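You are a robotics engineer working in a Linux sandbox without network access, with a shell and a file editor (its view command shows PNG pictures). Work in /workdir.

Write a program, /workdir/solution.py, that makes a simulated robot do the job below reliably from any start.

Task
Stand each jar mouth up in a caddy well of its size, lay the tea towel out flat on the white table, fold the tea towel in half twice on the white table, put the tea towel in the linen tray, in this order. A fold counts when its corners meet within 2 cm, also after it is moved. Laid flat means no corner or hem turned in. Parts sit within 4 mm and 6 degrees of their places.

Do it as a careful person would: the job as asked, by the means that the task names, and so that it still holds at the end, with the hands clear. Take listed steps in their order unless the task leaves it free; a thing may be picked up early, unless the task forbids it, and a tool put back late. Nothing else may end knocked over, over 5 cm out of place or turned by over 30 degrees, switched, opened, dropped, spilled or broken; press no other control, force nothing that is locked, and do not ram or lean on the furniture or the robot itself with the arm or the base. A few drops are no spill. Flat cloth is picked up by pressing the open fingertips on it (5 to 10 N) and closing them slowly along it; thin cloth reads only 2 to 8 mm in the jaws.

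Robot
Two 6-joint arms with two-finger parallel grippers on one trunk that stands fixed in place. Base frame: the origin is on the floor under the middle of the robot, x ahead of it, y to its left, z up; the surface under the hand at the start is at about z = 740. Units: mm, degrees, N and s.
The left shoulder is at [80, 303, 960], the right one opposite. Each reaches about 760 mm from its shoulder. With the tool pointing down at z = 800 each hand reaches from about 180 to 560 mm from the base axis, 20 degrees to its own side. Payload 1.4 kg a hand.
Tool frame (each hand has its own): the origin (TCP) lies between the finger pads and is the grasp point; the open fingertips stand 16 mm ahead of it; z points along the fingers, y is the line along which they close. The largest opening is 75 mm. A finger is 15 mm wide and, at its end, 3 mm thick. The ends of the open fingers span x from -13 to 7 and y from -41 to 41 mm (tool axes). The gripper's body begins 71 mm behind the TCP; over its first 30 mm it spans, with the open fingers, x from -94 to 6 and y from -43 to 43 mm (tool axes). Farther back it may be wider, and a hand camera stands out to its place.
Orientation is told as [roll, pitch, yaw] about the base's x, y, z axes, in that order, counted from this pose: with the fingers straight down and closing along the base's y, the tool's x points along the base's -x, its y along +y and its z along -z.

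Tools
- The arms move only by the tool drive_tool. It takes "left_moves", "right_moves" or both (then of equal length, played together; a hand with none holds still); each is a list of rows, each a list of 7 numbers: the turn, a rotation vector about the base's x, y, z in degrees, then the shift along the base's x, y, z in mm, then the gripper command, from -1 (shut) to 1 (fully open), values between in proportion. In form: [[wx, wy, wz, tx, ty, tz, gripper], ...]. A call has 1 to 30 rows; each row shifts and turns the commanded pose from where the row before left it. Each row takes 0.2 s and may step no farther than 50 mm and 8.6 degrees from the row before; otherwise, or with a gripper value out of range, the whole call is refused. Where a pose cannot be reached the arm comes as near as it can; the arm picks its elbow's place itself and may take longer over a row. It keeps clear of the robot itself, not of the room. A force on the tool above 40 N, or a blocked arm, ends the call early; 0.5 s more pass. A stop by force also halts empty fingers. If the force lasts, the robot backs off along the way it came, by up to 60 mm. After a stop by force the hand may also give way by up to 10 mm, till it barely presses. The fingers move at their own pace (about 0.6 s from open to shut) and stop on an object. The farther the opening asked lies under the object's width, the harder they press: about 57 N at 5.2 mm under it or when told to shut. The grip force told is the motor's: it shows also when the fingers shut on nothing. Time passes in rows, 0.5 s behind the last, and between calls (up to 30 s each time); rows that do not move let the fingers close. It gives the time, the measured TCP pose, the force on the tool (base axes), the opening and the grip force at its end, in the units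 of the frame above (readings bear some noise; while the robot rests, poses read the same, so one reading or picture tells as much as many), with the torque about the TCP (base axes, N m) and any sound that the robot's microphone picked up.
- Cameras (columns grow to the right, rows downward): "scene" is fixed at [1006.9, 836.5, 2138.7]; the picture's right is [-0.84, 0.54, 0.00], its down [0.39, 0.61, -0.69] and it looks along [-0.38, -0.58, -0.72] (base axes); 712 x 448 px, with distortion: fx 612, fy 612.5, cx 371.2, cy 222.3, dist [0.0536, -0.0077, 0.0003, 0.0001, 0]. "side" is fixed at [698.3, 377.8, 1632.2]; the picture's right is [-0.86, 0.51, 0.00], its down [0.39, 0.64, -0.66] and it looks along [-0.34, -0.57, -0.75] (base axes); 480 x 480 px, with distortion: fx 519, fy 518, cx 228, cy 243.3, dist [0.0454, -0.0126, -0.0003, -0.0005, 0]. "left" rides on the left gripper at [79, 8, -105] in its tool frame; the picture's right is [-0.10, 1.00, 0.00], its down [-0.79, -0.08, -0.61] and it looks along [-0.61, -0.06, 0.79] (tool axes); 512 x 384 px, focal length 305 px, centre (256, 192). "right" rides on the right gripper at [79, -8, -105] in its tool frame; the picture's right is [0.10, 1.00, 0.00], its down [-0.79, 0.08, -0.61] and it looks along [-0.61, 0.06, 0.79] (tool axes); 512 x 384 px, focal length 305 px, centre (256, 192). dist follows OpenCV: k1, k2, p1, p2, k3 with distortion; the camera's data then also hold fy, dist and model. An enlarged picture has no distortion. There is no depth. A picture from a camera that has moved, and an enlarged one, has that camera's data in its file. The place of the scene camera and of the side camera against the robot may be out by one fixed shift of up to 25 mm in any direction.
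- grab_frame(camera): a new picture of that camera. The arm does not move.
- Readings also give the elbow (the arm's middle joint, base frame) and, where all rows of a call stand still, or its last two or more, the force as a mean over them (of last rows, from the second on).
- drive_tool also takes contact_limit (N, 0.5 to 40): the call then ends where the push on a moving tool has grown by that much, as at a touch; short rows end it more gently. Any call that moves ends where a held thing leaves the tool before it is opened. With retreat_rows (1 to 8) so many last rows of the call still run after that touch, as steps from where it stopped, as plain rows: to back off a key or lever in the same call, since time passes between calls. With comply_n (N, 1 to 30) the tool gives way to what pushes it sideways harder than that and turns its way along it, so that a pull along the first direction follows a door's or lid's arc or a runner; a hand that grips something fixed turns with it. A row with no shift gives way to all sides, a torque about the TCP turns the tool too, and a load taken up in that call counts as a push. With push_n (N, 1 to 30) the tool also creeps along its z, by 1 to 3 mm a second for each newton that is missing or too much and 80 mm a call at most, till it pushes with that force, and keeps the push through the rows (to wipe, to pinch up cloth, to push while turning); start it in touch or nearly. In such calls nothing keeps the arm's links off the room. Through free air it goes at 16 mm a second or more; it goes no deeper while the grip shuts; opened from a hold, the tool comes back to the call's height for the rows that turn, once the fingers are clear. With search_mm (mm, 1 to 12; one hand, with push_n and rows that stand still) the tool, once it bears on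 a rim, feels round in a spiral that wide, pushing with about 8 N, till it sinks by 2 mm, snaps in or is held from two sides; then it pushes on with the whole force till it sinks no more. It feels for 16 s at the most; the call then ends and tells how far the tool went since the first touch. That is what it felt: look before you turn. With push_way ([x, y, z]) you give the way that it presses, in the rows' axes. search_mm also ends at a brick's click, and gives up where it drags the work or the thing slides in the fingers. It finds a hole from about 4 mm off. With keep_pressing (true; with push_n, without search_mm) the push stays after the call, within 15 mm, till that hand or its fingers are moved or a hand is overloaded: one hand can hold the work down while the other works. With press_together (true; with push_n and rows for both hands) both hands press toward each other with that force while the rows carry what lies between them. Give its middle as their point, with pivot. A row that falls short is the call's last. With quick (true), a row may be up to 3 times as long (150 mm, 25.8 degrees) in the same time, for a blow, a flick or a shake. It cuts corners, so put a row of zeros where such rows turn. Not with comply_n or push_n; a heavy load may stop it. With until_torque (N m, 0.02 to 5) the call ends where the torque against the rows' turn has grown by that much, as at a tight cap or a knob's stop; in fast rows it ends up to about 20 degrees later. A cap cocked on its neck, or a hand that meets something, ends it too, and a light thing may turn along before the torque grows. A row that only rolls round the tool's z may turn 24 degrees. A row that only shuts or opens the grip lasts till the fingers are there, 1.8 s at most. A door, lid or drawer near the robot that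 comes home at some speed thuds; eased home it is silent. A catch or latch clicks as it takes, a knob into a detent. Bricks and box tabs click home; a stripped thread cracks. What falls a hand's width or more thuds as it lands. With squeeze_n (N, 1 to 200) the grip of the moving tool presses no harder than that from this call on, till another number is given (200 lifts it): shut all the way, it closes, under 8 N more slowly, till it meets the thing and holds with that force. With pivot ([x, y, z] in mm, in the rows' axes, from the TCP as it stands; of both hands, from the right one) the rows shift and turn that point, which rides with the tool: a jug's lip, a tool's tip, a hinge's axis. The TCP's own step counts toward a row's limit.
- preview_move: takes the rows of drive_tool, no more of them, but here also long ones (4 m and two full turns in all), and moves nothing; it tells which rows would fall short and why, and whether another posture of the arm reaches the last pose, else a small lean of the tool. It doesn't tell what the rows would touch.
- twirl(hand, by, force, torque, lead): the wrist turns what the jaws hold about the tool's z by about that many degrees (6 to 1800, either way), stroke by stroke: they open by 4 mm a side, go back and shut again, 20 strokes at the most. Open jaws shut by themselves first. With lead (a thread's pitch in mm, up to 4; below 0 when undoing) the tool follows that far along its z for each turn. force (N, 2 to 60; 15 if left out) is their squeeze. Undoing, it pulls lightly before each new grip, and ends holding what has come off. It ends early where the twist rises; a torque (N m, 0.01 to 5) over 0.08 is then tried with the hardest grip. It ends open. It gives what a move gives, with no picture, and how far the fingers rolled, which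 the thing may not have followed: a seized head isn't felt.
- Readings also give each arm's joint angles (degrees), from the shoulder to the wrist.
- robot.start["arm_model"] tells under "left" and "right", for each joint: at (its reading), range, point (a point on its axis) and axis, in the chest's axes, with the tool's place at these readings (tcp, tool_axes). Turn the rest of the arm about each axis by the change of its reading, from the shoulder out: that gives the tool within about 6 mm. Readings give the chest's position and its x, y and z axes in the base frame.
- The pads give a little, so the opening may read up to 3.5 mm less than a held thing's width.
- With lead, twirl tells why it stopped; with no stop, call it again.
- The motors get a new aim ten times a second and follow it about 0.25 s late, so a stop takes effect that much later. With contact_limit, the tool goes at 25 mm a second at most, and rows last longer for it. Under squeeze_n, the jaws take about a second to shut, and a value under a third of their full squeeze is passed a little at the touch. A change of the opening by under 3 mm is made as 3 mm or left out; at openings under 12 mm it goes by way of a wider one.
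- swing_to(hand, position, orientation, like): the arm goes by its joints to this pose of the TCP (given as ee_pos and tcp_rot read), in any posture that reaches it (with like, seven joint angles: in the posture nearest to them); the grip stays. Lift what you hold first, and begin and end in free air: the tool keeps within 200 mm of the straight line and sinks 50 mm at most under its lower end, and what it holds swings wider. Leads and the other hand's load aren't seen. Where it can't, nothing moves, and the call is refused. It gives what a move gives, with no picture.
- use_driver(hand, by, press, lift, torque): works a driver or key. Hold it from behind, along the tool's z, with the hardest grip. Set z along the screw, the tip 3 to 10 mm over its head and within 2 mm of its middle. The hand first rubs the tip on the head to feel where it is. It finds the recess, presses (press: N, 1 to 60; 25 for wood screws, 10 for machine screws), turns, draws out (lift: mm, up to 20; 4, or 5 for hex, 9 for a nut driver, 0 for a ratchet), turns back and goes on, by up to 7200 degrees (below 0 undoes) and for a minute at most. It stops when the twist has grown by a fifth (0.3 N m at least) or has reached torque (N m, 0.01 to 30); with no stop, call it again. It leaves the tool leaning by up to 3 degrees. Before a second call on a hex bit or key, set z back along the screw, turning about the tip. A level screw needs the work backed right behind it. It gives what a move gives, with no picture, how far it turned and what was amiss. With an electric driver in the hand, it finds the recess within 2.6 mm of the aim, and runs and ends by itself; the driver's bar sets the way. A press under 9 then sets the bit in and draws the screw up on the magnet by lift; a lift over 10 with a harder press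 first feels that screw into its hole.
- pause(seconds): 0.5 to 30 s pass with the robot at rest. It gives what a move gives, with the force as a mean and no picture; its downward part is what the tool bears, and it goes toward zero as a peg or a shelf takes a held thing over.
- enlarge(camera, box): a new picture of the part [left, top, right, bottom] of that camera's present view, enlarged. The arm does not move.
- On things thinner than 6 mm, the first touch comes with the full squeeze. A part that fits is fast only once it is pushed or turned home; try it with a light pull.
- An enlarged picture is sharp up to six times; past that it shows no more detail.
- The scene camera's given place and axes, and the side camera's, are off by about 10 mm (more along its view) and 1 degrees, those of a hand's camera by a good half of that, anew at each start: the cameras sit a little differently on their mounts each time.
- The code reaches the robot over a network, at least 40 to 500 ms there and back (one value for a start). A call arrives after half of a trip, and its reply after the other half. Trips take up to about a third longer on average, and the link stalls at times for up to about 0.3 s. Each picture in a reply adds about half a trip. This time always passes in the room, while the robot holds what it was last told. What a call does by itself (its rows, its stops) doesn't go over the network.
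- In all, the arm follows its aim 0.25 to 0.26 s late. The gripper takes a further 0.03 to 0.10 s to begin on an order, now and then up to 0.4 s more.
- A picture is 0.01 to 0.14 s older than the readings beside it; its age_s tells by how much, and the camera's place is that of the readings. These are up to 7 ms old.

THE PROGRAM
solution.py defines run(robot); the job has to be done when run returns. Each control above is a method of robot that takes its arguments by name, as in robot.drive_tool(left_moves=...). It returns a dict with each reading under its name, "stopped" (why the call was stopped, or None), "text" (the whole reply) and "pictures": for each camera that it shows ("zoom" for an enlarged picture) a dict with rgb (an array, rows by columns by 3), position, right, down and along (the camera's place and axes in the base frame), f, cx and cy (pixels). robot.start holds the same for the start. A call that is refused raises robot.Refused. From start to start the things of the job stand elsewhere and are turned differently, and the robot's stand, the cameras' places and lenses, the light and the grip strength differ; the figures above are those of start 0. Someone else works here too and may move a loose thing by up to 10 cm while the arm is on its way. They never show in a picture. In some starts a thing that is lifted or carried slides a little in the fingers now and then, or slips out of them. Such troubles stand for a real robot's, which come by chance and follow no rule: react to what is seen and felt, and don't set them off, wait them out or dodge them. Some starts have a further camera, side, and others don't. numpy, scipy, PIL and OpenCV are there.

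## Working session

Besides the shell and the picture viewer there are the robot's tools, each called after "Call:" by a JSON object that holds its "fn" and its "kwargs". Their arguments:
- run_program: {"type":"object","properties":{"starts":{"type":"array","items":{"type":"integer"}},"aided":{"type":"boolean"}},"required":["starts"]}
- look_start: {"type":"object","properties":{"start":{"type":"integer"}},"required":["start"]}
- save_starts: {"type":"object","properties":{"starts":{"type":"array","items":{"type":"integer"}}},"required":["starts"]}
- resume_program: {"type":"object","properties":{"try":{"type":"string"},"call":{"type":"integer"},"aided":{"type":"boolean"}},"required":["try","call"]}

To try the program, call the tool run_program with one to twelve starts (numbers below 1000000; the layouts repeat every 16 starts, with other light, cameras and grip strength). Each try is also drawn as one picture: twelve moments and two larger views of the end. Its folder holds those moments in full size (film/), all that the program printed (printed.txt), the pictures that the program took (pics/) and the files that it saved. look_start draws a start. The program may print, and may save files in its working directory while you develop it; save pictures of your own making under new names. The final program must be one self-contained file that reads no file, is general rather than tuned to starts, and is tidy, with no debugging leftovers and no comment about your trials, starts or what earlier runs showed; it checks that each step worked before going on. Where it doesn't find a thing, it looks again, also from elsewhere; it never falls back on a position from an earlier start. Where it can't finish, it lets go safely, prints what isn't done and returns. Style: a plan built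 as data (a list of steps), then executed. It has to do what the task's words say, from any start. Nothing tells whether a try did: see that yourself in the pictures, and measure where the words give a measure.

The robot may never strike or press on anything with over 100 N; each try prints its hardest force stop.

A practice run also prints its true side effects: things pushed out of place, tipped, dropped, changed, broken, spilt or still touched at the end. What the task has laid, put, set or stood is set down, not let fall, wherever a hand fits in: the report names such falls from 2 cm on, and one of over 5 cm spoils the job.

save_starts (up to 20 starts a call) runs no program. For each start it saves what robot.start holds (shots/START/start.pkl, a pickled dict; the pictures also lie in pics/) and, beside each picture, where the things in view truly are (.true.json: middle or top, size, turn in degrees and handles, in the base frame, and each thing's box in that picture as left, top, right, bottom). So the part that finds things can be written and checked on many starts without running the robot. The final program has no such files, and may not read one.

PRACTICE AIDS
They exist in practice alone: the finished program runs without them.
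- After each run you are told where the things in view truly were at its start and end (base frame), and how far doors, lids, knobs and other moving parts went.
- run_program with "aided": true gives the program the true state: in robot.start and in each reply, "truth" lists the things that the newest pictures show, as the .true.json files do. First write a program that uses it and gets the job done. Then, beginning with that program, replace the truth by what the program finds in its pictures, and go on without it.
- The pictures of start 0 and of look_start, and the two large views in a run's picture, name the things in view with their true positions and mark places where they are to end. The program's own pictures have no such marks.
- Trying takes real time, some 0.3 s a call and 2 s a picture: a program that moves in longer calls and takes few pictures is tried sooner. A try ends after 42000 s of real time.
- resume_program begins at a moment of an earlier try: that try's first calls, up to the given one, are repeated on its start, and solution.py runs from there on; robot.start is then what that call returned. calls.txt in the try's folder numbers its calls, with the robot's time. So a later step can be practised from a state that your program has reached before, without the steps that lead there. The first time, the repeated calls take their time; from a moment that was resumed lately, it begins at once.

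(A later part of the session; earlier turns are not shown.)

```bash
cd /workdir; cat src/20* src/50*; cat dev/r3.sh; diff <(sed -n '/^def hooking_pulls/,/^def doublings/p' dev/old/src_2200/74*) <(sed -n '/^def hooking_pulls/,/^def doublings/p' src/74*); sed -n '/^class Hooking/,/^class Doubling/p' dev/old/src_2200/72*; grep -n PEEL dev/old/src_2200/72*
```

```text
# ------------------------------------------------------------------------------------------ motion

ROW_SHIFT, ROW_TURN, ROWS_PER_CALL = 48.0, 8.3 * DEG, 30


def row_lengths(arm, joints):
    """The length of each step of a joint path, in rows at full speed."""
    position, tool = arm.forward(joints)
    turn = norm(to_rotvec(tool[1:] @ np.swapaxes(tool[:-1], 1, 2)))
    swing = abs(np.diff(joints, axis=0)).max(axis=1) / 1.3
    return np.maximum(norm(np.diff(position, axis=0)) / ROW_SHIFT, np.maximum(turn, swing) / ROW_TURN)


def resample(values, stations, wanted):
    return np.stack([np.interp(wanted, stations, column) for column in np.transpose(values)], axis=1)


class Rig:
    """Moves the two arms along joint paths, making up for the friction of their soft joints."""

    def __init__(self, robot):
        self.robot = robot
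        self.arms = [Arm(name, robot.start) for name in ("left", "right")]

    def other(self, arm):
        return self.arms[arm is self.arms[0]]

    def call(self, control, **arguments):
        try:
            reply = getattr(self.robot, control)(**arguments)
        except self.robot.Refused as refusal:
            raise Trouble(f"{control} was refused: {refusal}") from refusal
        if "left_ee_pos" in reply:
            for arm in self.arms:
                arm.take(reply)
        return reply

    def send(self, aims, openings=None, **options):
        """Commands, for each arm, a series of joint aims (as read), one row each, and perhaps of openings.

        Returns why the arms did not get through it, if they did not.
        """
        series = {}
        for arm, joints in aims.items():
            jaws = np.full(len(joints), arm.opening) if openings is None else openings
            series[arm] = np.column_stack([[arm.aim, *np.clip(joints, JOINT_LOW, JOINT_HIGH)], [jaws[0], *jaws]])
        while True:
            lengths = np.max([row_lengths(arm, s[:, :6]) for arm, s in series.items()], axis=0)
            if lengths.max() <= 1:
                break
            steps = np.hstack([0] + [i + np.arange(1, n + 1) / n for i, n in enumerate(lengths // 1 + 1)])
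            series = {arm: resample(s, np.arange(len(s)), steps) for arm, s in series.items()}
        for first in range(0, len(lengths), ROWS_PER_CALL):
            parts = {arm: s[first:first + ROWS_PER_CALL + 1] for arm, s in series.items()}
            reply = self.call("drive_tool", **options, **{arm.name + "_moves": self.rows(arm, part) for arm, part in parts.items()})
            for arm, part in parts.items():
                arm.aim, arm.opening = part[-1, :6], part[-1, 6]
            fault = reply["stopped"] or next((key for key in reply if "out of reach" in key), None)
            if fault:
                for arm in self.arms:
                    self.resync(arm)
                if "left the tool" in fault:
                    raise Slip("something slipped from the fingers")
                return fault
        return None

    @staticmethod
    def rows(arm, series):
        position, tool = arm.forward(series[:, :6])
        turns = to_rotvec(tool[1:] @ np.swapaxes(tool[:-1], 1, 2)) / DEG
        grips = np.clip(2 * series[1:, 6] / FULL_OPENING - 1, -1, 1)
        return np.column_stack([turns, np.diff(position, axis=0), grips]).tolist()

    def follow(self, paths, speed=1.0, press=0.0, rest=1, sliding=False, opening=None):
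        """Runs equally long joint paths together; `press` is a downward force and `opening` that of the jaws at their end."""
        paths = {arm: np.vstack([arm.joints, path]) for arm, path in paths.items()}
        lengths = np.max([row_lengths(arm, path) for arm, path in paths.items()], axis=0)
        stations = np.concatenate([[0], np.cumsum(lengths + 1e-6)])
        pace = np.concatenate([[0.6], np.ones(int(stations[-1] / (0.92 * speed))), [0.55, 0.2]])
        wanted = stations[-1] * np.cumsum(pace) / pace.sum()
        aims, steady = {}, {}
        for arm, path in paths.items():
            joints = resample(path, stations, wanted)
            senses = self.senses(path[0], joints, arm.sense)
            aim = arm.to_read(joints, senses) + senses * arm.dead_band(joints)
            torque = arm.jacobian(joints[-1], arm.forward(joints[-1])[0])[2] * -press / 1000
            aims[arm] = np.vstack([aim + sliding * torque / STIFFNESS] + [aim[-1] + torque / STIFFNESS] * rest)
            arm.sense = senses[-1]
            steady[arm] = (joints[-1] - joints[max(len(joints) - 6, 0)]) * arm.sense > 3 * DEG
        shares = np.pad(wanted / wanted[-1], (1, rest), constant_values=(0, 1))[:-1]
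        fault = self.send(aims, opening and arm.opening + shares * (opening - arm.opening))
        if fault and any(norm(arm.tip - arm.tip_at(path[-1])) > 35 for arm, path in paths.items()):
            raise Trouble(f"a move fell short: {fault}")
        if not (press or fault):
            for arm, moved in steady.items():
                ratio = (arm.aim - arm.read) * arm.sense / arm.dead_band(arm.read)
                arm.friction[moved] *= np.clip(ratio[moved], 0.6, 1.6) ** 0.2

    @staticmethod
    def senses(start, joints, sense):
        """The direction in which each joint is travelling at each point of a path."""
        farthest, senses = start, []
        for q in joints:
            sense = np.where(abs(q - farthest) > 0.08 * DEG, np.sign(q - farthest), sense)
            farthest = np.where((q - farthest) * sense > 0, q, farthest)
            senses.append(sense)
        return np.array(senses)

    def settle(self, goals, within=1.0, point=FINGERTIP, tries=4):
        """Nudges sticking joints till a point on each tool is that near to where it should be."""
        for _ in range(tries):
            aims = {}
            for arm, goal in goals.items():
                (position, tool), (wanted, axes) = arm.pose, arm.forward(goal)
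                error = goal - arm.joints
                near = norm(position + tool @ point - wanted - axes @ point) < within
                if near and abs(error).max() < within * 0.8 * DEG:
                    continue
                moving = abs(error) > 0.07 * DEG
                sense = np.where(moving, np.sign(error), arm.sense)
                reversal = (sense - arm.sense) * (0.85 * arm.dead_band(goal) + GEAR_PLAY)
                aims[arm] = [arm.aim + moving * error + reversal] * 2
                arm.sense = sense
            if not aims:
                return
            self.send(aims)

    def set_jaws(self, openings, **options):
        for arm, opening in openings.items():
            arm.opening = opening
        self.send({arm: [arm.aim] * 2 for arm in openings}, **options)

    def resync(self, arm):
        """Makes the command known again after a call that has shifted it by itself."""
        position, tool = arm.forward(arm.read)
        angles = Rotation.from_matrix(tool @ attitude(0, 0).T).as_euler("xyz", degrees=True)
        arm.aim, arm.sense = arm.read.copy(), np.zeros(6)
        with suppress(Trouble):
            self.call("swing_to", hand=arm.name, position=position.tolist(), orientation=angles.tolist(), like=arm.angles)

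    def wait(self, seconds):
        self.call("pause", seconds=seconds)


# -------------------------------------------------------------------------- getting about, looking

FOLDED = np.array([0, -35, 115, 75, 0, 0]) * DEG


class Station:
    """The robot at its table: safe travel, pictures and the calibration."""

    def __init__(self, robot):
        self.rig, self.random = Rig(robot), np.random.default_rng(0)
        self.arms = self.rig.arms
        hands = {arm.name: arm for arm in self.arms}
        self.cameras = {name: Camera(name, picture, hands.get(name))
                        for name, picture in robot.start["pictures"].items()}
        self.forget()

    def forget(self):
        """Drops all that has been learnt of the room and the cameras."""
        self.room = Room()
        self.fixed = [camera for camera in self.cameras.values() if not camera.arm]
        self.calibration = Calibration(self.arms, self.cameras.values())

    def clearance(self, arm, joints, opening=FULL_OPENING, ignore=()):
        """Distance from an arm to the room and to the other arm as it stands."""
        other = self.rig.other(arm)
        return np.minimum(self.room.clearance(arm, joints, opening, ignore),
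                          gap_between(arm, joints, other, other.joints, (opening, other.width)) - 5)

    def route(self, arm, goal, ignore=()):
        """A joint path to the goal that keeps clear, by way of raised postures if need be."""
        start, opening = arm.joints, max(arm.opening, arm.width)
        ends = self.clearance(arm, np.array([start, goal]), opening, ignore)

        def detours(q):
            position, tool = arm.forward(q)
            poses = [position + 50 * UP, position + 110 * UP, position - 70 * tool[:, 2] + 40 * UP]
            postures = [q] + [arm.inverse(p, tool) for p in poses]
            postures += [q + np.array([swivel * arm.side, -lift, 0, 0, 0, 0]) * DEG
                         for swivel, lift in ((0, 15), (0, 30), (10, 3), (25, 0), (25, 20), (-25, 10))]
            postures += [np.append(q[0] + swivel * arm.side * DEG, FOLDED[1:]) for swivel in (0, 35)]
            return [p for p in postures if p is q or arm.slack(p) > 0]

        def length(vias):
            return abs(np.diff([start, *vias, goal], axis=0)).max(axis=1).sum()

        narrow = None
        for vias in sorted(itertools.product(detours(start), detours(goal)), key=length):
            legs = zip((start, *vias), (*vias, goal))
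            path = np.vstack([np.linspace(a, b, int(abs(b - a).max() / (2.5 * DEG)) + 2) for a, b in legs])
            way = np.concatenate([[0], np.cumsum(norm(np.diff(arm.forward(path)[0], axis=0)))])
            needed = np.minimum(22, np.minimum(ends[0] + 0.1 * way, ends[1] + 0.1 * (way[-1] - way)) - 3)
            gaps = self.clearance(arm, path, opening, ignore)
            if (gaps > needed).all():
                return path
            if narrow is None and (gaps > np.minimum(needed - 3, 10)).all():
                narrow = path
        if narrow is None:
            raise Trouble(f"the {arm.name} arm has no clear way")
        return narrow

    def travel(self, arm, goal, ignore=(), speed=1.0, rest=1):
        if abs(goal - arm.joints).max() > 1.5 * DEG:
            self.rig.follow({arm: self.route(arm, goal, ignore)}, speed, rest=rest)

    def visit(self, arm, postures):
        """Travels to the first of some postures to which there is a clear way; returns its number."""
        for number, posture in enumerate(postures[:6]):
            try:
                path = self.route(arm, posture)
            except Trouble:
                continue
            if abs(posture - arm.joints).max() > 1.5 * DEG:
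                self.rig.follow({arm: path}, rest=2)
            return number
        raise Trouble(f"the {arm.name} arm has no clear way")

    def park(self, *arms, showing=np.zeros((0, 3))):
        """Folds arms away, each where it hides least of some points from the fixed cameras."""
        waiting = list(arms or self.arms)
        for number, arm in enumerate(waiting):
            postures = FOLDED + np.outer([55, 90, 125, 20], [arm.side * DEG, 0, 0, 0, 0, 0])
            centres, radii = arm.balls(postures, arm.width)
            cost = 0.03 * abs(postures - arm.joints).max(axis=1) + [0, 0.03, 0.06, 0.06]
            for camera in self.fixed if len(showing) else ():
                eye = camera.pose()[0]
                beside = norm(np.cross(centres[:, :, None] - eye, unit(showing - eye)))
                cost += (beside < radii[:, None] + 15).any(axis=1).mean(axis=1)
            try:
                self.visit(arm, postures[np.argsort(cost + 9 * (self.clearance(arm, postures) < 25))])
            except Trouble:
                if number:
                    raise
                waiting += [self.rig.other(arm), arm]

    def let_go(self, *arms):
        """Opens hands and lifts those that are low off whatever is under them."""
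        for arm in arms or self.arms:
            if arm.opening < FULL_OPENING:
                self.rig.set_jaws({arm: min(max(arm.width + 18, 45), FULL_OPENING)})
            position, tool = arm.pose
            path = arm.inverse(np.linspace(position, at_height(position, SAFE_HEIGHT + 45), 12), tool)
            path = path[np.minimum.accumulate(arm.slack(path)) > min(arm.slack(arm.joints), 0) - 2 * DEG]
            if position[2] < SAFE_HEIGHT + 35:
                self.rig.follow({arm: path}, speed=0.4)
            arm.opening = FULL_OPENING

    def look(self, camera, around=None):
        """A new view; with points `around`, enlarged to what holds them, or None if they are out of sight."""
        if around is not None:
            pixels = camera.pixels(around, camera.pose())
            low, high = (np.clip(edge, 0, camera.size).astype(int) for edge in (pixels.min(0), pixels.max(0)))
            if (high - low).min() < 12:
                return None
            if (camera.size / (high - low)).min() > 1.3:
                reply = self.rig.call("enlarge", camera=camera.name, box=[*low.tolist(), *high.tolist()])
                return View(camera, reply["pictures"]["zoom"], self.arms)
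        return View(camera, self.rig.call("grab_frame", camera=camera.name)["pictures"][camera.name], self.arms)

    def watch(self, around):
        """Views of some points from the fixed cameras."""
        return [view for view in (self.look(camera, around) for camera in self.fixed) if view]

    def viewpoints(self, arm, points, weights=1.0, margin=15):
        """Clear postures that show much of some points, and how steeply they show each (0: not at all)."""
        camera = self.cameras[arm.name]
        joints = self.random.uniform([-1.1, -0.9, 0.7, 0, -0.6, -1.75], [1.1, 1.2, 2.6, 1.45, 0.6, 1.75], (12000, 6))
        joints[:, 0] += bearing(points.mean(axis=0) - arm.base)
        joints = joints[arm.slack(joints) > 0]
        eyes, axes = arm.camera(joints)
        seen = camera.clear_of_fingers(points, (eyes, axes), margin)
        best = np.argsort(-(seen * weights).sum(axis=1), kind="stable")[:500]
        best = best[self.clearance(arm, joints[best]) > 28]
        sight = unit(eyes[best, None] - points)
        steepness = seen[best] * sight[..., 2]
        for z in (TRUNK_BOTTOM, TRUNK_TOP):
            crossing = points + sight * (z - points[:, 2:]) / np.maximum(sight[..., 2:], 1e-3)
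            steepness *= (abs(crossing[..., :2] - TRUNK_MIDDLE) > TRUNK_HALF).any(axis=-1) | (eyes[best, 2:] < z)
        return joints[best], steepness

    def overlook(self, arms, points, enlarged=False):
        """Views, one for each arm listed, that together show as much of some points as can be."""
        views, times_seen = [], np.zeros(len(points))
        for arm in arms:
            weights = 1 / (1 + 3 * times_seen) ** 2
            joints, steepness = self.viewpoints(arm, points, weights)
            if not steepness.any():
                continue
            gain = np.sqrt(steepness) @ weights * (1 - 0.03 * abs(joints - arm.joints).max(axis=1))
            order = np.argsort(-gain)
            times_seen += steepness[order[self.visit(arm, joints[order])]]
            views.append(self.look(self.cameras[arm.name], surroundings(points, 30) if enlarged else None))
        return [view for view in views if view]


def surroundings(points, margin, rise=0.0):
    """The corners of boxes around points, for choosing what to enlarge."""
    steps = np.array(list(itertools.product((-margin, margin), (-margin, margin), (0, rise))))
    return (np.reshape(points, (-1, 1, 3)) + steps).reshape(-1, 3)


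for d in $(ls -d /workdir/runs/* | tail -$1); do echo $d; grep -v "SAVED\|HAUL Hook\|END" $d/out.txt | cut -d']' -f2- | cut -c1-220; done
python3 -c "
import cv2,glob,numpy as np
a=[cv2.imread(d+'/film1.png') for d in sorted(glob.glob('/workdir/runs/*'))[-$1:]]
t=[[x[r:r+234,c:c+312] for r in range(0,x.shape[0],234) for c in range(0,1560,312)][:6] for x in a if x is not None]
cv2.imwrite('/workdir/view/a.png',np.vstack([np.hstack(r+[0*r[0]]*(6-len(r))) for r in t]))"
6c6
<     peel = [(15, 52, 0), (15, 48, 12), *[(23, 30, 55)] * 3, (21, 30, 45), (17, 36, DOUBLE_CORNER_PINCH.drop)]
---
>     peel = [(15, 52, 0), (15, 48, 12), *[(23, 30, 55)] * 3, (21, 30, 45), (15, 38, PEEL.drop)]
9c9
<             Pull(helper, DOUBLE_CORNER_PINCH, corner + peel @ axes, outward, 12 * UP - 10 * along, replace(hook.mark, spot=(26, 26)))]
---
>             Pull(helper, PEEL, corner + peel @ axes, outward, (-4, -58, -5) @ axes, replace(hook.mark, spot=(26, 26)))]
class Hooking(Haul):
    """The second hand lifts a corner of the towel, so that the first can put a finger under all layers,
    run it along the edge and shut on it there."""

    def run(self, towel):
        hook, helper = self.arms
        self.approach(towel)
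        self.pinch([helper])
        for first, last, speed in ((2, 3, 0.4), (3, 6, 0.2)):
            self.advance(first * SUBSTEPS, last * SUBSTEPS, speed)
            self.rig.settle({hook: self.posture(hook, last)}, within=HOOK.within, tries=3)
        self.clamp(hook, self.posture(hook, 6), 0.3)
        self.rig.follow({helper: self.paths[helper][6 * SUBSTEPS:-2 * SUBSTEPS]}, speed=0.3)
        self.release([helper])
        if hook.width < HOOK.bulk:
            raise Trouble("the finger does not get under the towel")


class Doubling(Haul):
```

```bash
cd /workdir; cat dev/x_full.py
```

```text
gh to far corner, roll 155
TIME_CAP=5400
class Enough(Exception): pass
def instrument(robot,st):
    if robot.truth: trace_jars(robot,st)
    watch_work(st,'folds')
    old=TowelWork.haul
    def haul(self,choices):
        if time.time()-SPY.t0>TIME_CAP: raise Enough()
        return old(self,choices)
    TowelWork.haul=haul
    trace('better_places',lambda r,*a:[(round(c),m[:2].round(),round(bearing(ax[:,0])/DEG)) for c,m,ax in r] or ...)
    trace('has_moved',lambda r,*a:r or ...,Towel)
    trace('align',lambda r,w,*a:round(w.offset),TowelWork)
def experiment(robot):
    plain=make_plan
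    def traced_plan(st):
        instrument(robot,st); plan=plain(st)
        plan=plan[:-1]+[replace(s) for k in range(3) for s in plan[2:-1]]+plan[-1:]
        for k,step in enumerate(plan):
            def action(f=step.action,step=step,k=k):
                say('STEP',step.aim)
                try: f()
                except Trouble as e: say('STEP FAILED',e); raise
                except Enough: raise
                except Exception: print(traceback.format_exc()); raise
                say('STEP DONE',step.aim,*(state(st) if k>1 else ())); save(st,'step%d'%k)
            step.action=action
            if k>1: step.tries=20
        return plan
    globals()['make_plan']=traced_plan
    try: real_run(robot)
    except Enough: say('ENOUGH')
```

```bash
cd /workdir; cat dev/t98.py; cat dev/t91.py; cat runs/106_start86/out.txt | cut -c1-220; ls runs/106_start86 | head -30
```

```text
import sys,pickle,cv2,numpy as np
run=sys.argv[1]; f=open('/workdir/runs/%s/log.pk'%run,'rb'); L=[]
while True:
    try: L.append(pickle.load(f))
    except EOFError: break
ims=[]
for k in map(int,sys.argv[3].split(',')):
    while not L[k][2]['pictures']: k-=1
    p=list(L[k][2]['pictures'].values())[0]; im=cv2.imdecode(p['rgb'],1)[...,::-1].copy()
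    if len(sys.argv)>4: x0,y0,x1,y1=map(int,sys.argv[4].split(',')); im=cv2.resize(im[y0:y1,x0:x1],None,fx=400/(y1-y0),fy=400/(y1-y0),interpolation=cv2.INTER_CUBIC)
    else: im=cv2.resize(im,(512,384))
    im=(255*(im/255.)**0.7).astype(np.uint8); cv2.putText(im,str(k),(3,14),0,.5,(0,0,220),1); ims.append(im)
n=int(sys.argv[2]); ims+=[0*ims[0]]*(-len(ims)%n)
cv2.imwrite('/workdir/view/a.png',np.vstack([np.hstack(ims[i:i+n]) for i in range(0,len(ims),n)]))
if len(sys.argv)>5:
    a,b=map(int,sys.argv[5].split(','))
    for k in range(a,b):
        r=L[k][2]
        if 'left_ee_pos' in r: print(k,L[k][0],r['left_ee_pos'],r['left_width'],r['left_ft_force'],'|',r['right_ee_pos'],r['right_width'],r['right_ft_force'],r['stopped'])
# fold 2 in towel axes: corners (far bottom, far top, near bottom, near top) at each stage
import re,glob,sys,numpy as np
def corners(l):
    m=re.findall(r'\[\[-?\d+, -?\d+, -?\d+\](?:, \[-?\d+, -?\d+, -?\d+\]){3}\]',l)
    return np.array(eval(m[0]),float) if m else None
for run in sys.argv[1:]:
  for d in sorted(glob.glob(f'/workdir/runs/{run}_*')):
    last=None; on=False
    for l in open(d+'/out.txt'):
        c=corners(l)
        if 'HAUL Doubling' in l and last is not None:
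            on=True; order=np.argsort(-last[:,0]); far=sorted(order[:2],key=lambda k:last[k,2]); near=[3-far[0],3-far[1]]
            if set(near)!=set(order[2:]): near=sorted(order[2:],key=lambda k:last[k,2])
            near=[k for k in ({0:3,1:2,2:1,3:0}[far[0]],{0:3,1:2,2:1,3:0}[far[1]])]
            a=last[far].mean(0)-last[near].mean(0); a[2]=0; a/=np.linalg.norm(a)
            P=np.array([[float(x) for x in re.findall(r'-?\d+',s)] for s in re.split(r' [lr] ',l.split('turn')[1])[1:]])
            i=np.array([-a[1],a[0],0]); i*=np.sign(i[:2]@(P[1,:2]-P[0,:2])); o=last.mean(0)*[1,1,0]; ids=list(far)+near; R=np.array([a,i,[0,0,1]])
            print(d.split('/')[-1],l.split('] ',1)[1].strip()[5:90],'ids',[int(k) for k in ids]); show=lambda n,c:print('   %-6s'%n,' '.join('%4d %3d %2d |'%tuple(p) for p in ((c-o)@R.T)[ids].round())); show('start',last); n=0
        elif on and c is not None:
            name=l.split('] ',1)[1].split()[0]
            if name=='carry': continue
            if name=='done' and n:
                w=(P[:,2:].mean(0)-c[:,:2].mean(0)); line=P[1,2:]-P[0,2:]; line/=np.linalg.norm(line); f=np.array([-line[1],line[0]]); f*=np.sign(f@w); Q=np.array([[*-f,0],[*line,0],[0,0,1]])
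                print('   final ',' '.join('%4d %3d %2d |'%tuple(p) for p in ((c-c.mean(0)*[1,1,0])@Q.T)[ids].round()),'(outward, inward)',re.search(r'\]\] (\[[\d, ]+\])',l)[1]); on=False
            else: show(name,c); n+=name=='done'
        if 'haul TROUBLE' in l and on: print('   ',l.strip()[:90]); on=False
        if c is not None and ' done ' in l: last=c
[3 746s r2 c0] VARIANT 0
[9 756s r10 c2] SAVED t009 after call 9
[9 756s r10 c2] see_towel ('t009', 'area 0.47 seen 1.00 rag 6', 'sides', array([181., 311., 184., 308.]), 'true', [16, 8, 309, 312, 307, 315], array([6., 1., 1., 3.]), 'err', array([11.,  8.,  4.,  4.]), 0.48)
[9 756s r16 c9] HAUL Doubling HOOK c21.4 gap45 turn2 l [521   4]>[571  74] r [ 502 -107]>[553 -61]
[12 776s r25 c9] sight ('left', array([2., 7.]), 'true corners', [[1.0, -3.0], [-4.0, 12.0]])
[12 776s r25 c9] HAUL Hooking HOOK c10.1 gap22 turn-58 l [438  88]>[521   4] r [378 -13]>[379   0]
[17 784s r31 c10] sight ('right', array([3., 5.]), 'true corners', [[1.0, -3.0], [-4.0, 12.0]])
[24 802s r71 c10] pinch ([[6, -12, 13]], [('l', 46.2, 0), ('r', 4.0, 22)], [[375, 3, 16], [373, 2, 8], [674, 30, 1], [676, 39, 3]], [8, 8, 303, 303, 301, 305])
[30 820s r131 c10] clamp ([('l', 2.4, 60), ('r', 4.0, 22)], '')
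[36 833s r163 c10] done [[386, 77, 14], [389, 77, 1], [674, 20, 2], [655, 33, 2]] [13, 22, 273, 290, 294, 270] [('l', 2.4, 60), ('r', 47.8, 0)] 
[38 838s r177 c10] sight ('right', array([0., 0.]), 'true corners', [[20.0, -38.0], [17.0, -39.0]])
[48 856s r224 c10] lift ([('l', 2.4, 60), ('r', 0.0, 43)], 'tip z15 | -144 -61 9 | -141 -64 1 | 147 -18 2 | 129 -30 2')
[58 872s r270 c10] lift ([('l', 2.4, 61), ('r', 0.0, 44)], 'tip z15 | -146 -59 9 | -143 -61 1 | 147 -16 2 | 130 -28 2')
[68 890s r331 c10] lift ([('l', 2.4, 60), ('r', 1.8, 60)], 'tip z14 | -152 -49 7 | -148 -51 1 | 149 -10 2 | 132 -16 2')
[69 890s r333 c10] pinch ([[8, -4, 17]], [('l', 2.4, 60), ('r', 1.8, 60)], [[377, 62, 7], [381, 64, 1], [676, 9, 2], [659, 16, 2]], [7, 19, 285, 300, 304, 282])
[74 912s r418 c11] carry ([[2, -4, 6], [-1, 5, 2]], [('l', 2.4, 60), ('r', 1.8, 60)], [[452, 140, 1], [443, 137, 1], [459, 131, 1], [483, 131, 2]], [9, 24, 33, 17, 11, 41])
[79 925s r489 c11] done [[439, 137, 1], [431, 136, 1], [451, 129, 1], [475, 128, 1]] [8, 24, 37, 22, 15, 45]  ('local', [[-11, 0, 0], [-18, -5, 0], [4, -3, 0], [25, 8, 0]])
[85 937s r499 c12] SAVED t085 after call 85
[85 937s r499 c12] see_towel ('t085', 'area 0.26 seen 1.00 rag 20', 'sides', array([170., 190., 171., 184.]), 'true', [8, 24, 37, 22, 15, 45], array([1., 1., 1., 1.]), 'err', array([ 7.,  8., 14., 38.]), 0.29)
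[85 937s r499 c12] END maxrss 226
calls.txt
film
film.png
film1.png
log.pk
out.txt
pics
printed.txt
solution.py
t009.pk
t009.png
t085.pk
t085.png
```

```bash
cd /workdir; grep -n "def state" -A12 dev/*.py | head -40; grep -n "def watch_work" -A42 dev/kit*.py dev/harness.py | cut -d- -f3- | cut -c1-260 | head -70
```

```text
dev/kit3.py:38:def state(st):
dev/kit3.py-39-    if not SPY.truth: return ()
dev/kit3.py-40-    c=towel_truth(st,SPY); return (c-[0,0,740]).round().astype(int).tolist(),gaps(c)
dev/kit3.py-41-def grips(h): return [(a.name[0],a.width,round(a.grip_force)) for a in h.arms]
dev/kit3.py-42-def variant():
dev/kit3.py-43-    n=int(open('/tmp/variant').read()); open('/tmp/variant','w').write(str(n+1)); say('VARIANT',n); return n
dev/kit3.py-44-def watch_work(st,filming=True):
dev/kit3.py-45-    """logging around the real code"""
dev/kit3.py-46-    def seen(tw,*a,**k):
dev/kit3.py-47-        tw.tag='t%03d'%SPY.n; c=towel_truth(st,SPY) if SPY.truth else None; draw_towel(st,tw,tw.tag+'.png',c); st.last_towel=tw
dev/kit3.py-48-        r=tw.tag,'area %.2f seen %.2f rag %.0f'%(tw.area/TOWEL_AREA,tw.share_seen,tw.raggedness),'sides',side_lengths(tw.corners).round()
dev/kit3.py-49-        if SPY.truth: r+=('true',gaps(c),(c[:,2]-740).round(),'err',norm(tw.corners[:,None,:2]-c[:,:2]).min(0).round(),SPY.known['tea towel'].get('lies_open'))
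dev/kit3.py-50-        lite=Towel.__new__(Towel); lite.__dict__.update({k:v for k,v in tw.__dict__.items() if k in('outline','area','points','middle','footprint','corners')}); lite.stored_hems=tw.hems(); st.lite=lite
--
dev/lg.py:14:def state(run):
dev/lg.py-15-    import sol
dev/lg.py-16-    S=pickle.load(open(f'/workdir/runs/{run}/state.pk','rb'))
dev/lg.py-17-    for vs in S[1:]:
dev/lg.py-18-        for v in vs:
dev/lg.py-19-            if not hasattr(v,'filled'): v.filled=(v.rgb.max(2)>0).astype(np.uint8) if not v.camera.arm else np.ones(v.rgb.shape[:2],np.uint8)
dev/lg.py-20-            v.refresh()
dev/lg.py-21-    return S
dev/lg.py-22-def to_mine(st,n):
dev/lg.py-23-    """rigid map truth->my frame from the caddy"""
dev/lg.py-24-    import truth,sol
dev/lg.py-25-    c=truth.things(n%16)[0]; T=sol.Landmark.caddy([*c['centre'][:2],np.radians(c['yaw']+90)])
dev/lg.py-26-    a=sol.bearing(st.room.caddy.middle)-sol.bearing(T.middle); R=sol.turn_about(2,a); d=st.room.caddy.middle-R@T.middle
dev/kit3.py:44:def watch_work(st,filming=True):
    """logging around the real code"""
    def seen(tw,*a,**k):
        tw.tag='t%03d'%SPY.n; c=towel_truth(st,SPY) if SPY.truth else None; draw_towel(st,tw,tw.tag+'.png',c); st.last_towel=tw
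        r=tw.tag,'area %.2f seen %.2f rag %.0f'%(tw.area/TOWEL_AREA,tw.share_seen,tw.raggedness),'sides',side_lengths(tw.corners).round()
        if SPY.truth: r+=('true',gaps(c),(c[:,2]-740).round(),'err',norm(tw.corners[:,None,:2]-c[:,:2]).min(0).round(),SPY.known['tea towel'].get('lies_open'))
        lite=Towel.__new__(Towel); lite.__dict__.update({k:v for k,v in tw.__dict__.items() if k in('outline','area','points','middle','footprint','corners')}); lite.stored_hems=tw.hems(); st.lite=lite
        save(st,tw.tag)
        return r
    trace('see_towel',seen)
    def sighted(s,h,arm,*a):
        mark=h.pulls[arm].mark; t=''
        if not mark: return ...
        if SPY.truth: c=towel_truth(st,SPY); t=((c[np.argsort(norm(c-mark.corner))[:2]]-mark.corner)@mark.hems.T).round().tolist()
        return arm.name,(mark.hems@s).round(1),'true corners',t
    trace('sight',sighted,Haul)
    def shot(h,label,cams):
        if filming and not isinstance(h,(Slide,Nudge)) and (filming!='folds' or h.pulls[h.arms[0]].kind.strictness>3): film(st,surroundings(at_height(np.mean([p.track[-1] for p in h.pulls.values()],0),TABLE_Z),190),cams,label)
    miss=lambda h,arms,k:[(a.tip-a.tip_at(h.posture(a,k))).round().astype(int).tolist() for a in arms]
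    trace('pinch',lambda r,h,arms:(shot(h,'shut',[arms[0].name+'!']),miss(h,arms,1),grips(h),*state(st))[1:],Haul)
    def frame(h,arm):
        """true corners (from the bottom up, near ones first) in the axes of a hook: along the hem away from the robot, inward"""
        if not SPY.truth or not h.pulls[arm].mark: return ''
        c=towel_truth(st,SPY); H=h.pulls[arm].mark.hems; p=np.column_stack([(c-arm.tip)@H.T,c[:,2]-740])
        return 'tip z%.0f'%(arm.tip[2]-740)+''.join(' | %d %d %d'%tuple(x) for x in p.round())
    trace('lift',lambda r,h,a,n:(shot(h,'lift',[h.arms[0].name+'!']),grips(h),frame(h,h.arms[0]))[1:] if isinstance(h,Doubling) else ...,Haul)
    trace('ramp',lambda r,h,a,o:(shot(h,'ramp',[h.arms[0].name+'!']),a.width,frame(h,h.arms[0]))[1:] if isinstance(h,Hooking) else ...,Haul)
    trace('clamp',lambda r,h,a,*n:(shot(h,'clamp',[a.name+'!']),grips(h),frame(h,a))[1:],Haul)
    trace('stretch',lambda r,h,a,b:('span %.0f'%h.span(b),'top %.0f'%(h.arms[0].tip_at(h.paths[h.arms[0]][b])[2]-740),'planned %.0f'%norm(np.subtract(*[p.track[-1] for p in h.pulls.values()])),grips(h)),Spreading)
    trace('carry',lambda r,h:(miss(h,h.arms,-2),grips(h),*state(st)),Haul)
    def wrap_run(C):
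        old=C.run
        def run(h,towel):
            say('HAUL',show_haul(h))
            if getattr(towel,'tag',0) and C is not Hooking: draw_towel(st,towel,towel.tag+'.png',towel_truth(st,SPY) if SPY.truth else None,h)
            try: old(h,towel)
            except Trouble as e: say('haul TROUBLE',e); raise
            shot(h,'free',[h.arms[1].name+'!'] if C is Hooking else ['scene'])
            if SPY.truth:
                way=unit(at_height(h.pulls[h.arms[-1]].sweep,0.)+1e-6); c=towel_truth(st,SPY); say('done',*state(st),grips(h) if C is Hooking else '',('local',local(c,way)) if np.ptp(c,axis=0).max()<80 else '')
        C.run=run
    for C in (Haul,Slide,Nudge,Towing,Hooking,Doubling): wrap_run(C)
    def drawn(K,top,label):
```

```bash
cd /workdir; cat > /tmp/e.py <<'E'
import sys; sys.path.insert(0,'/workdir/dev'); from ed import *
sub('74_towel_steps.py',("(21, 30, 45), (15, 38, PEEL.drop)]","(21, 32, 45), (15, 42, PEEL.drop)]"),("(-4, -58, -5) @ axes","(-10, -8, 12) @ axes"),("SPAN_COSTS = 14.0","SPAN_COSTS = 10.0"))
sub('72_towel_haul.py',("within=3, drop=14, force=6, bulk=1, cant=3.2 * DEG, firmness=5, parting=48)","within=3, drop=18, force=6, bulk=1, cant=3.2 * DEG, firmness=5)"),
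 ("""    run it along the edge and shut on it there. The second then strokes its corner flat again.\"\"\"""","""    run it along the edge and shut on it there.\"\"\""""))
E
python3 /tmp/e.py
cat > dev/x_r.py <<'E'
def experiment(robot):
    st=take_over(robot,'/workdir/runs/094_start86/t307.pk'); st.look(st.fixed[0]); watch_work(st)
    v=variant()
    trace('advance',lambda r,h,a,b,*n:(film(st,surroundings(h.arms[0].tip,150),['side' if 'side' in st.cameras else 'scene'],'adv'),*state(st))[1:] if isinstance(h,Hooking) else ...,Haul)
    trace('clamp',lambda r,h,*n:state(st),Haul)
    w=TowelWork(st); w.ways=np.array([[-.71,-.71,0],[0,-1.,0]])
    for attempt in range(1):
        h=w.fold(doublings,partial(doubling_cost,0),attempt+3)
        if isinstance(h,Doubling): break
    w.towel
E
python3 build.py x_r.py
```

```text
3565 lines
```

Call:
{"fn": "resume_program", "kwargs": {"try": "094_start86", "call": 307, "aided": true}}

```text
start 86: the program ran to its end; ended at 901 s after 75 calls; force stops 0; side effects: wj towel is still touched; picture: runs/107_start86/film.png
truly, at the start (base frame, mm): jar caddy middle [455.0, 346.0, 757.0], turned 117.0 degrees; small washed jar middle [626.0, 186.0, 773.0], turned -54.0 degrees; small washed jar middle [253.0, 321.0, 773.0], turned -150.0 degrees; large washed jar middle [604.0, 61.0, 787.0], turned -59.0 degrees; large washed jar middle [440.0, 172.0, 787.0], turned -38.0 degrees; tea towel middle [485.0, -101.0, 760.0], its own corners [[476.0, -88.0, 741.0], [487.0, -232.0, 765.0], [465.0, -139.0, 780.0], [490.0, 55.0, 741.0]], 24% lying open; white table top [492.0, -85.0, 740.0], turned 90.0 degrees; tray top [392.0, -405.0, 744.0], turned -90.0 degrees; linen tray middle [392.0, -405.0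, 752.0], turned -90.0 degrees
truly, at the end (base frame, mm): jar caddy middle [452.0, 342.0, 757.0], turned 116.0 degrees; small washed jar middle [550.0, 391.0, 783.0], turned -15.0 degrees; small washed jar middle [496.0, 363.0, 783.0], turned 93.0 degrees; large washed jar middle [430.0, 332.0, 797.0], turned -38.0 degrees; large washed jar middle [361.0, 299.0, 797.0], turned -3.0 degrees; tea towel middle [262.0, 9.0, 841.0], its own corners [[246.0, 116.0, 812.0], [254.0, 95.0, 775.0], [292.0, 112.0, 773.0], [294.0, 114.0, 774.0]], 11% lying open; white table top [492.0, -85.0, 740.0], turned 90.0 degrees; tray top [392.0, -405.0, 744.0], turned -90.0 degrees; linen tray middle [392.0, -405.0, 752.0], turned -90.0 degrees
```

```bash
cd /workdir; sh dev/r3.sh 1
```

```text
/workdir/runs/107_start86
 VARIANT 1
 see_towel ('t009', 'area 0.47 seen 1.00 rag 7', 'sides', array([181., 312., 184., 308.]), 'true', [16, 8, 309, 312, 307, 315], array([6., 1., 1., 3.]), 'err', array([11.,  8.,  4.,  4.]), 0.48)
 HAUL Doubling HOOK c19.5 gap45 turn2 l [525   3]>[571  74] r [ 506 -107]>[553 -61]
 sight ('left', array([2., 6.]), 'true corners', [[1.0, -3.0], [-3.0, 12.0]])
 sight ('right', array([-0.,  5.]), 'true corners', [[1.0, -3.0], [-3.0, 12.0]])
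 pinch ([[4, -14, 13]], [('l', 46.2, 0), ('r', 3.2, 60)], [[373, 1, 14], [372, 0, 7], [674, 30, 1], [677, 38, 3]], [7, 8, 306, 304, 303, 307])
 advance ([[376, 1, 54], [374, 1, 48], [673, 30, 1], [675, 39, 3]], [6, 8, 306, 304, 303, 307])
 advance ([[376, -1, 51], [372, 0, 45], [673, 31, 1], [672, 39, 1]], [7, 8, 303, 306, 303, 306])
 clamp ([('l', 2.4, 60), ('r', 3.2, 60)], '')
 clamp ([[376, -1, 52], [373, 0, 45], [673, 31, 1], [671, 39, 1]], [8, 8, 302, 305, 303, 304])
 done [[373, 39, 4], [365, 26, 2], [672, 31, 1], [670, 39, 1]] [15, 8, 297, 307, 299, 305] [('l', 2.4, 60), ('r', 64.0, 0)] 
 sight ('right', array([-5., -7.]), 'true corners', [[7.0, -0.0], [-0.0, 13.0]])
 lift ([('l', 2.4, 60), ('r', 0.0, 47)], 'tip z13 | -156 -27 4 | -162 -12 1 | 146 -26 1 | 143 -35 1')
 lift ([('l', 2.4, 60), ('r', 0.0, 45)], 'tip z12 | -156 -26 4 | -162 -11 1 | 146 -24 1 | 144 -33 1')
 lift ([('l', 2.4, 60), ('r', 1.8, 60)], 'tip z11 | -153 -20 4 | -160 -6 1 | 147 -15 1 | 146 -21 1')
 pinch ([[11, 2, 18]], [('l', 2.4, 60), ('r', 1.8, 60)], [[374, 34, 4], [366, 21, 1], [674, 15, 1], [673, 21, 1]], [16, 6, 299, 307, 300, 306])
Traceback (most recent call last):
  File "solution.py", line 3407, in run
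    try: experiment(SPY)
         ~~~~~~~~~~^^^^^
  File "solution.py", line 3562, in experiment
    h=w.fold(doublings,partial(doubling_cost,0),attempt+3)
  File "solution.py", line 3269, in fold
    haul = self.haul_in_place(ways, cost_of, patience)
  File "solution.py", line 3266, in haul_in_place
    return self.haul(choice() for choice in (partial(slide, 1), partial(slide, 0.5), partial(ways, station, oblong)))
           ~~~~~~~~~^^^^^^^^^^^^^^^^^^^^^^^^^^^^^^^^^^^^^^^^^^^^^^^^^^^^^^^^^^^^^^^^^^^^^^^^^^^^^^^^^^^^^^^^^^^^^^^^^
  File "solution.py", line 3251, in haul
    haul.run(towel)
    ~~~~~~~~^^^^^^^
  File "solution.py", line 3516, in run
    try: old(h,towel)
         ~~~^^^^^^^^^
  File "solution.py", line 2772, in run
    self.carry()
    ~~~~~~~~~~^^
  File "solution.py", line 3396, in g
    try: r=f(*a,**k)
           ~^^^^^^^^
  File "solution.py", line 2685, in carry
    self.stretch(top, first)
    ~~~~~~~~~~~~^^^^^^^^^^^^
  File "solution.py", line 2673, in stretch
    self.advance(index, index, speed=0.3)
    ~~~~~~~~~~~~^^^^^^^^^^^^^^^^^^^^^^^^^
  File "solution.py", line 3398, in g
    t=show(r,*a,**k)
TypeError: experiment.<locals>.<lambda>() got an unexpected keyword argument 'speed'
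```

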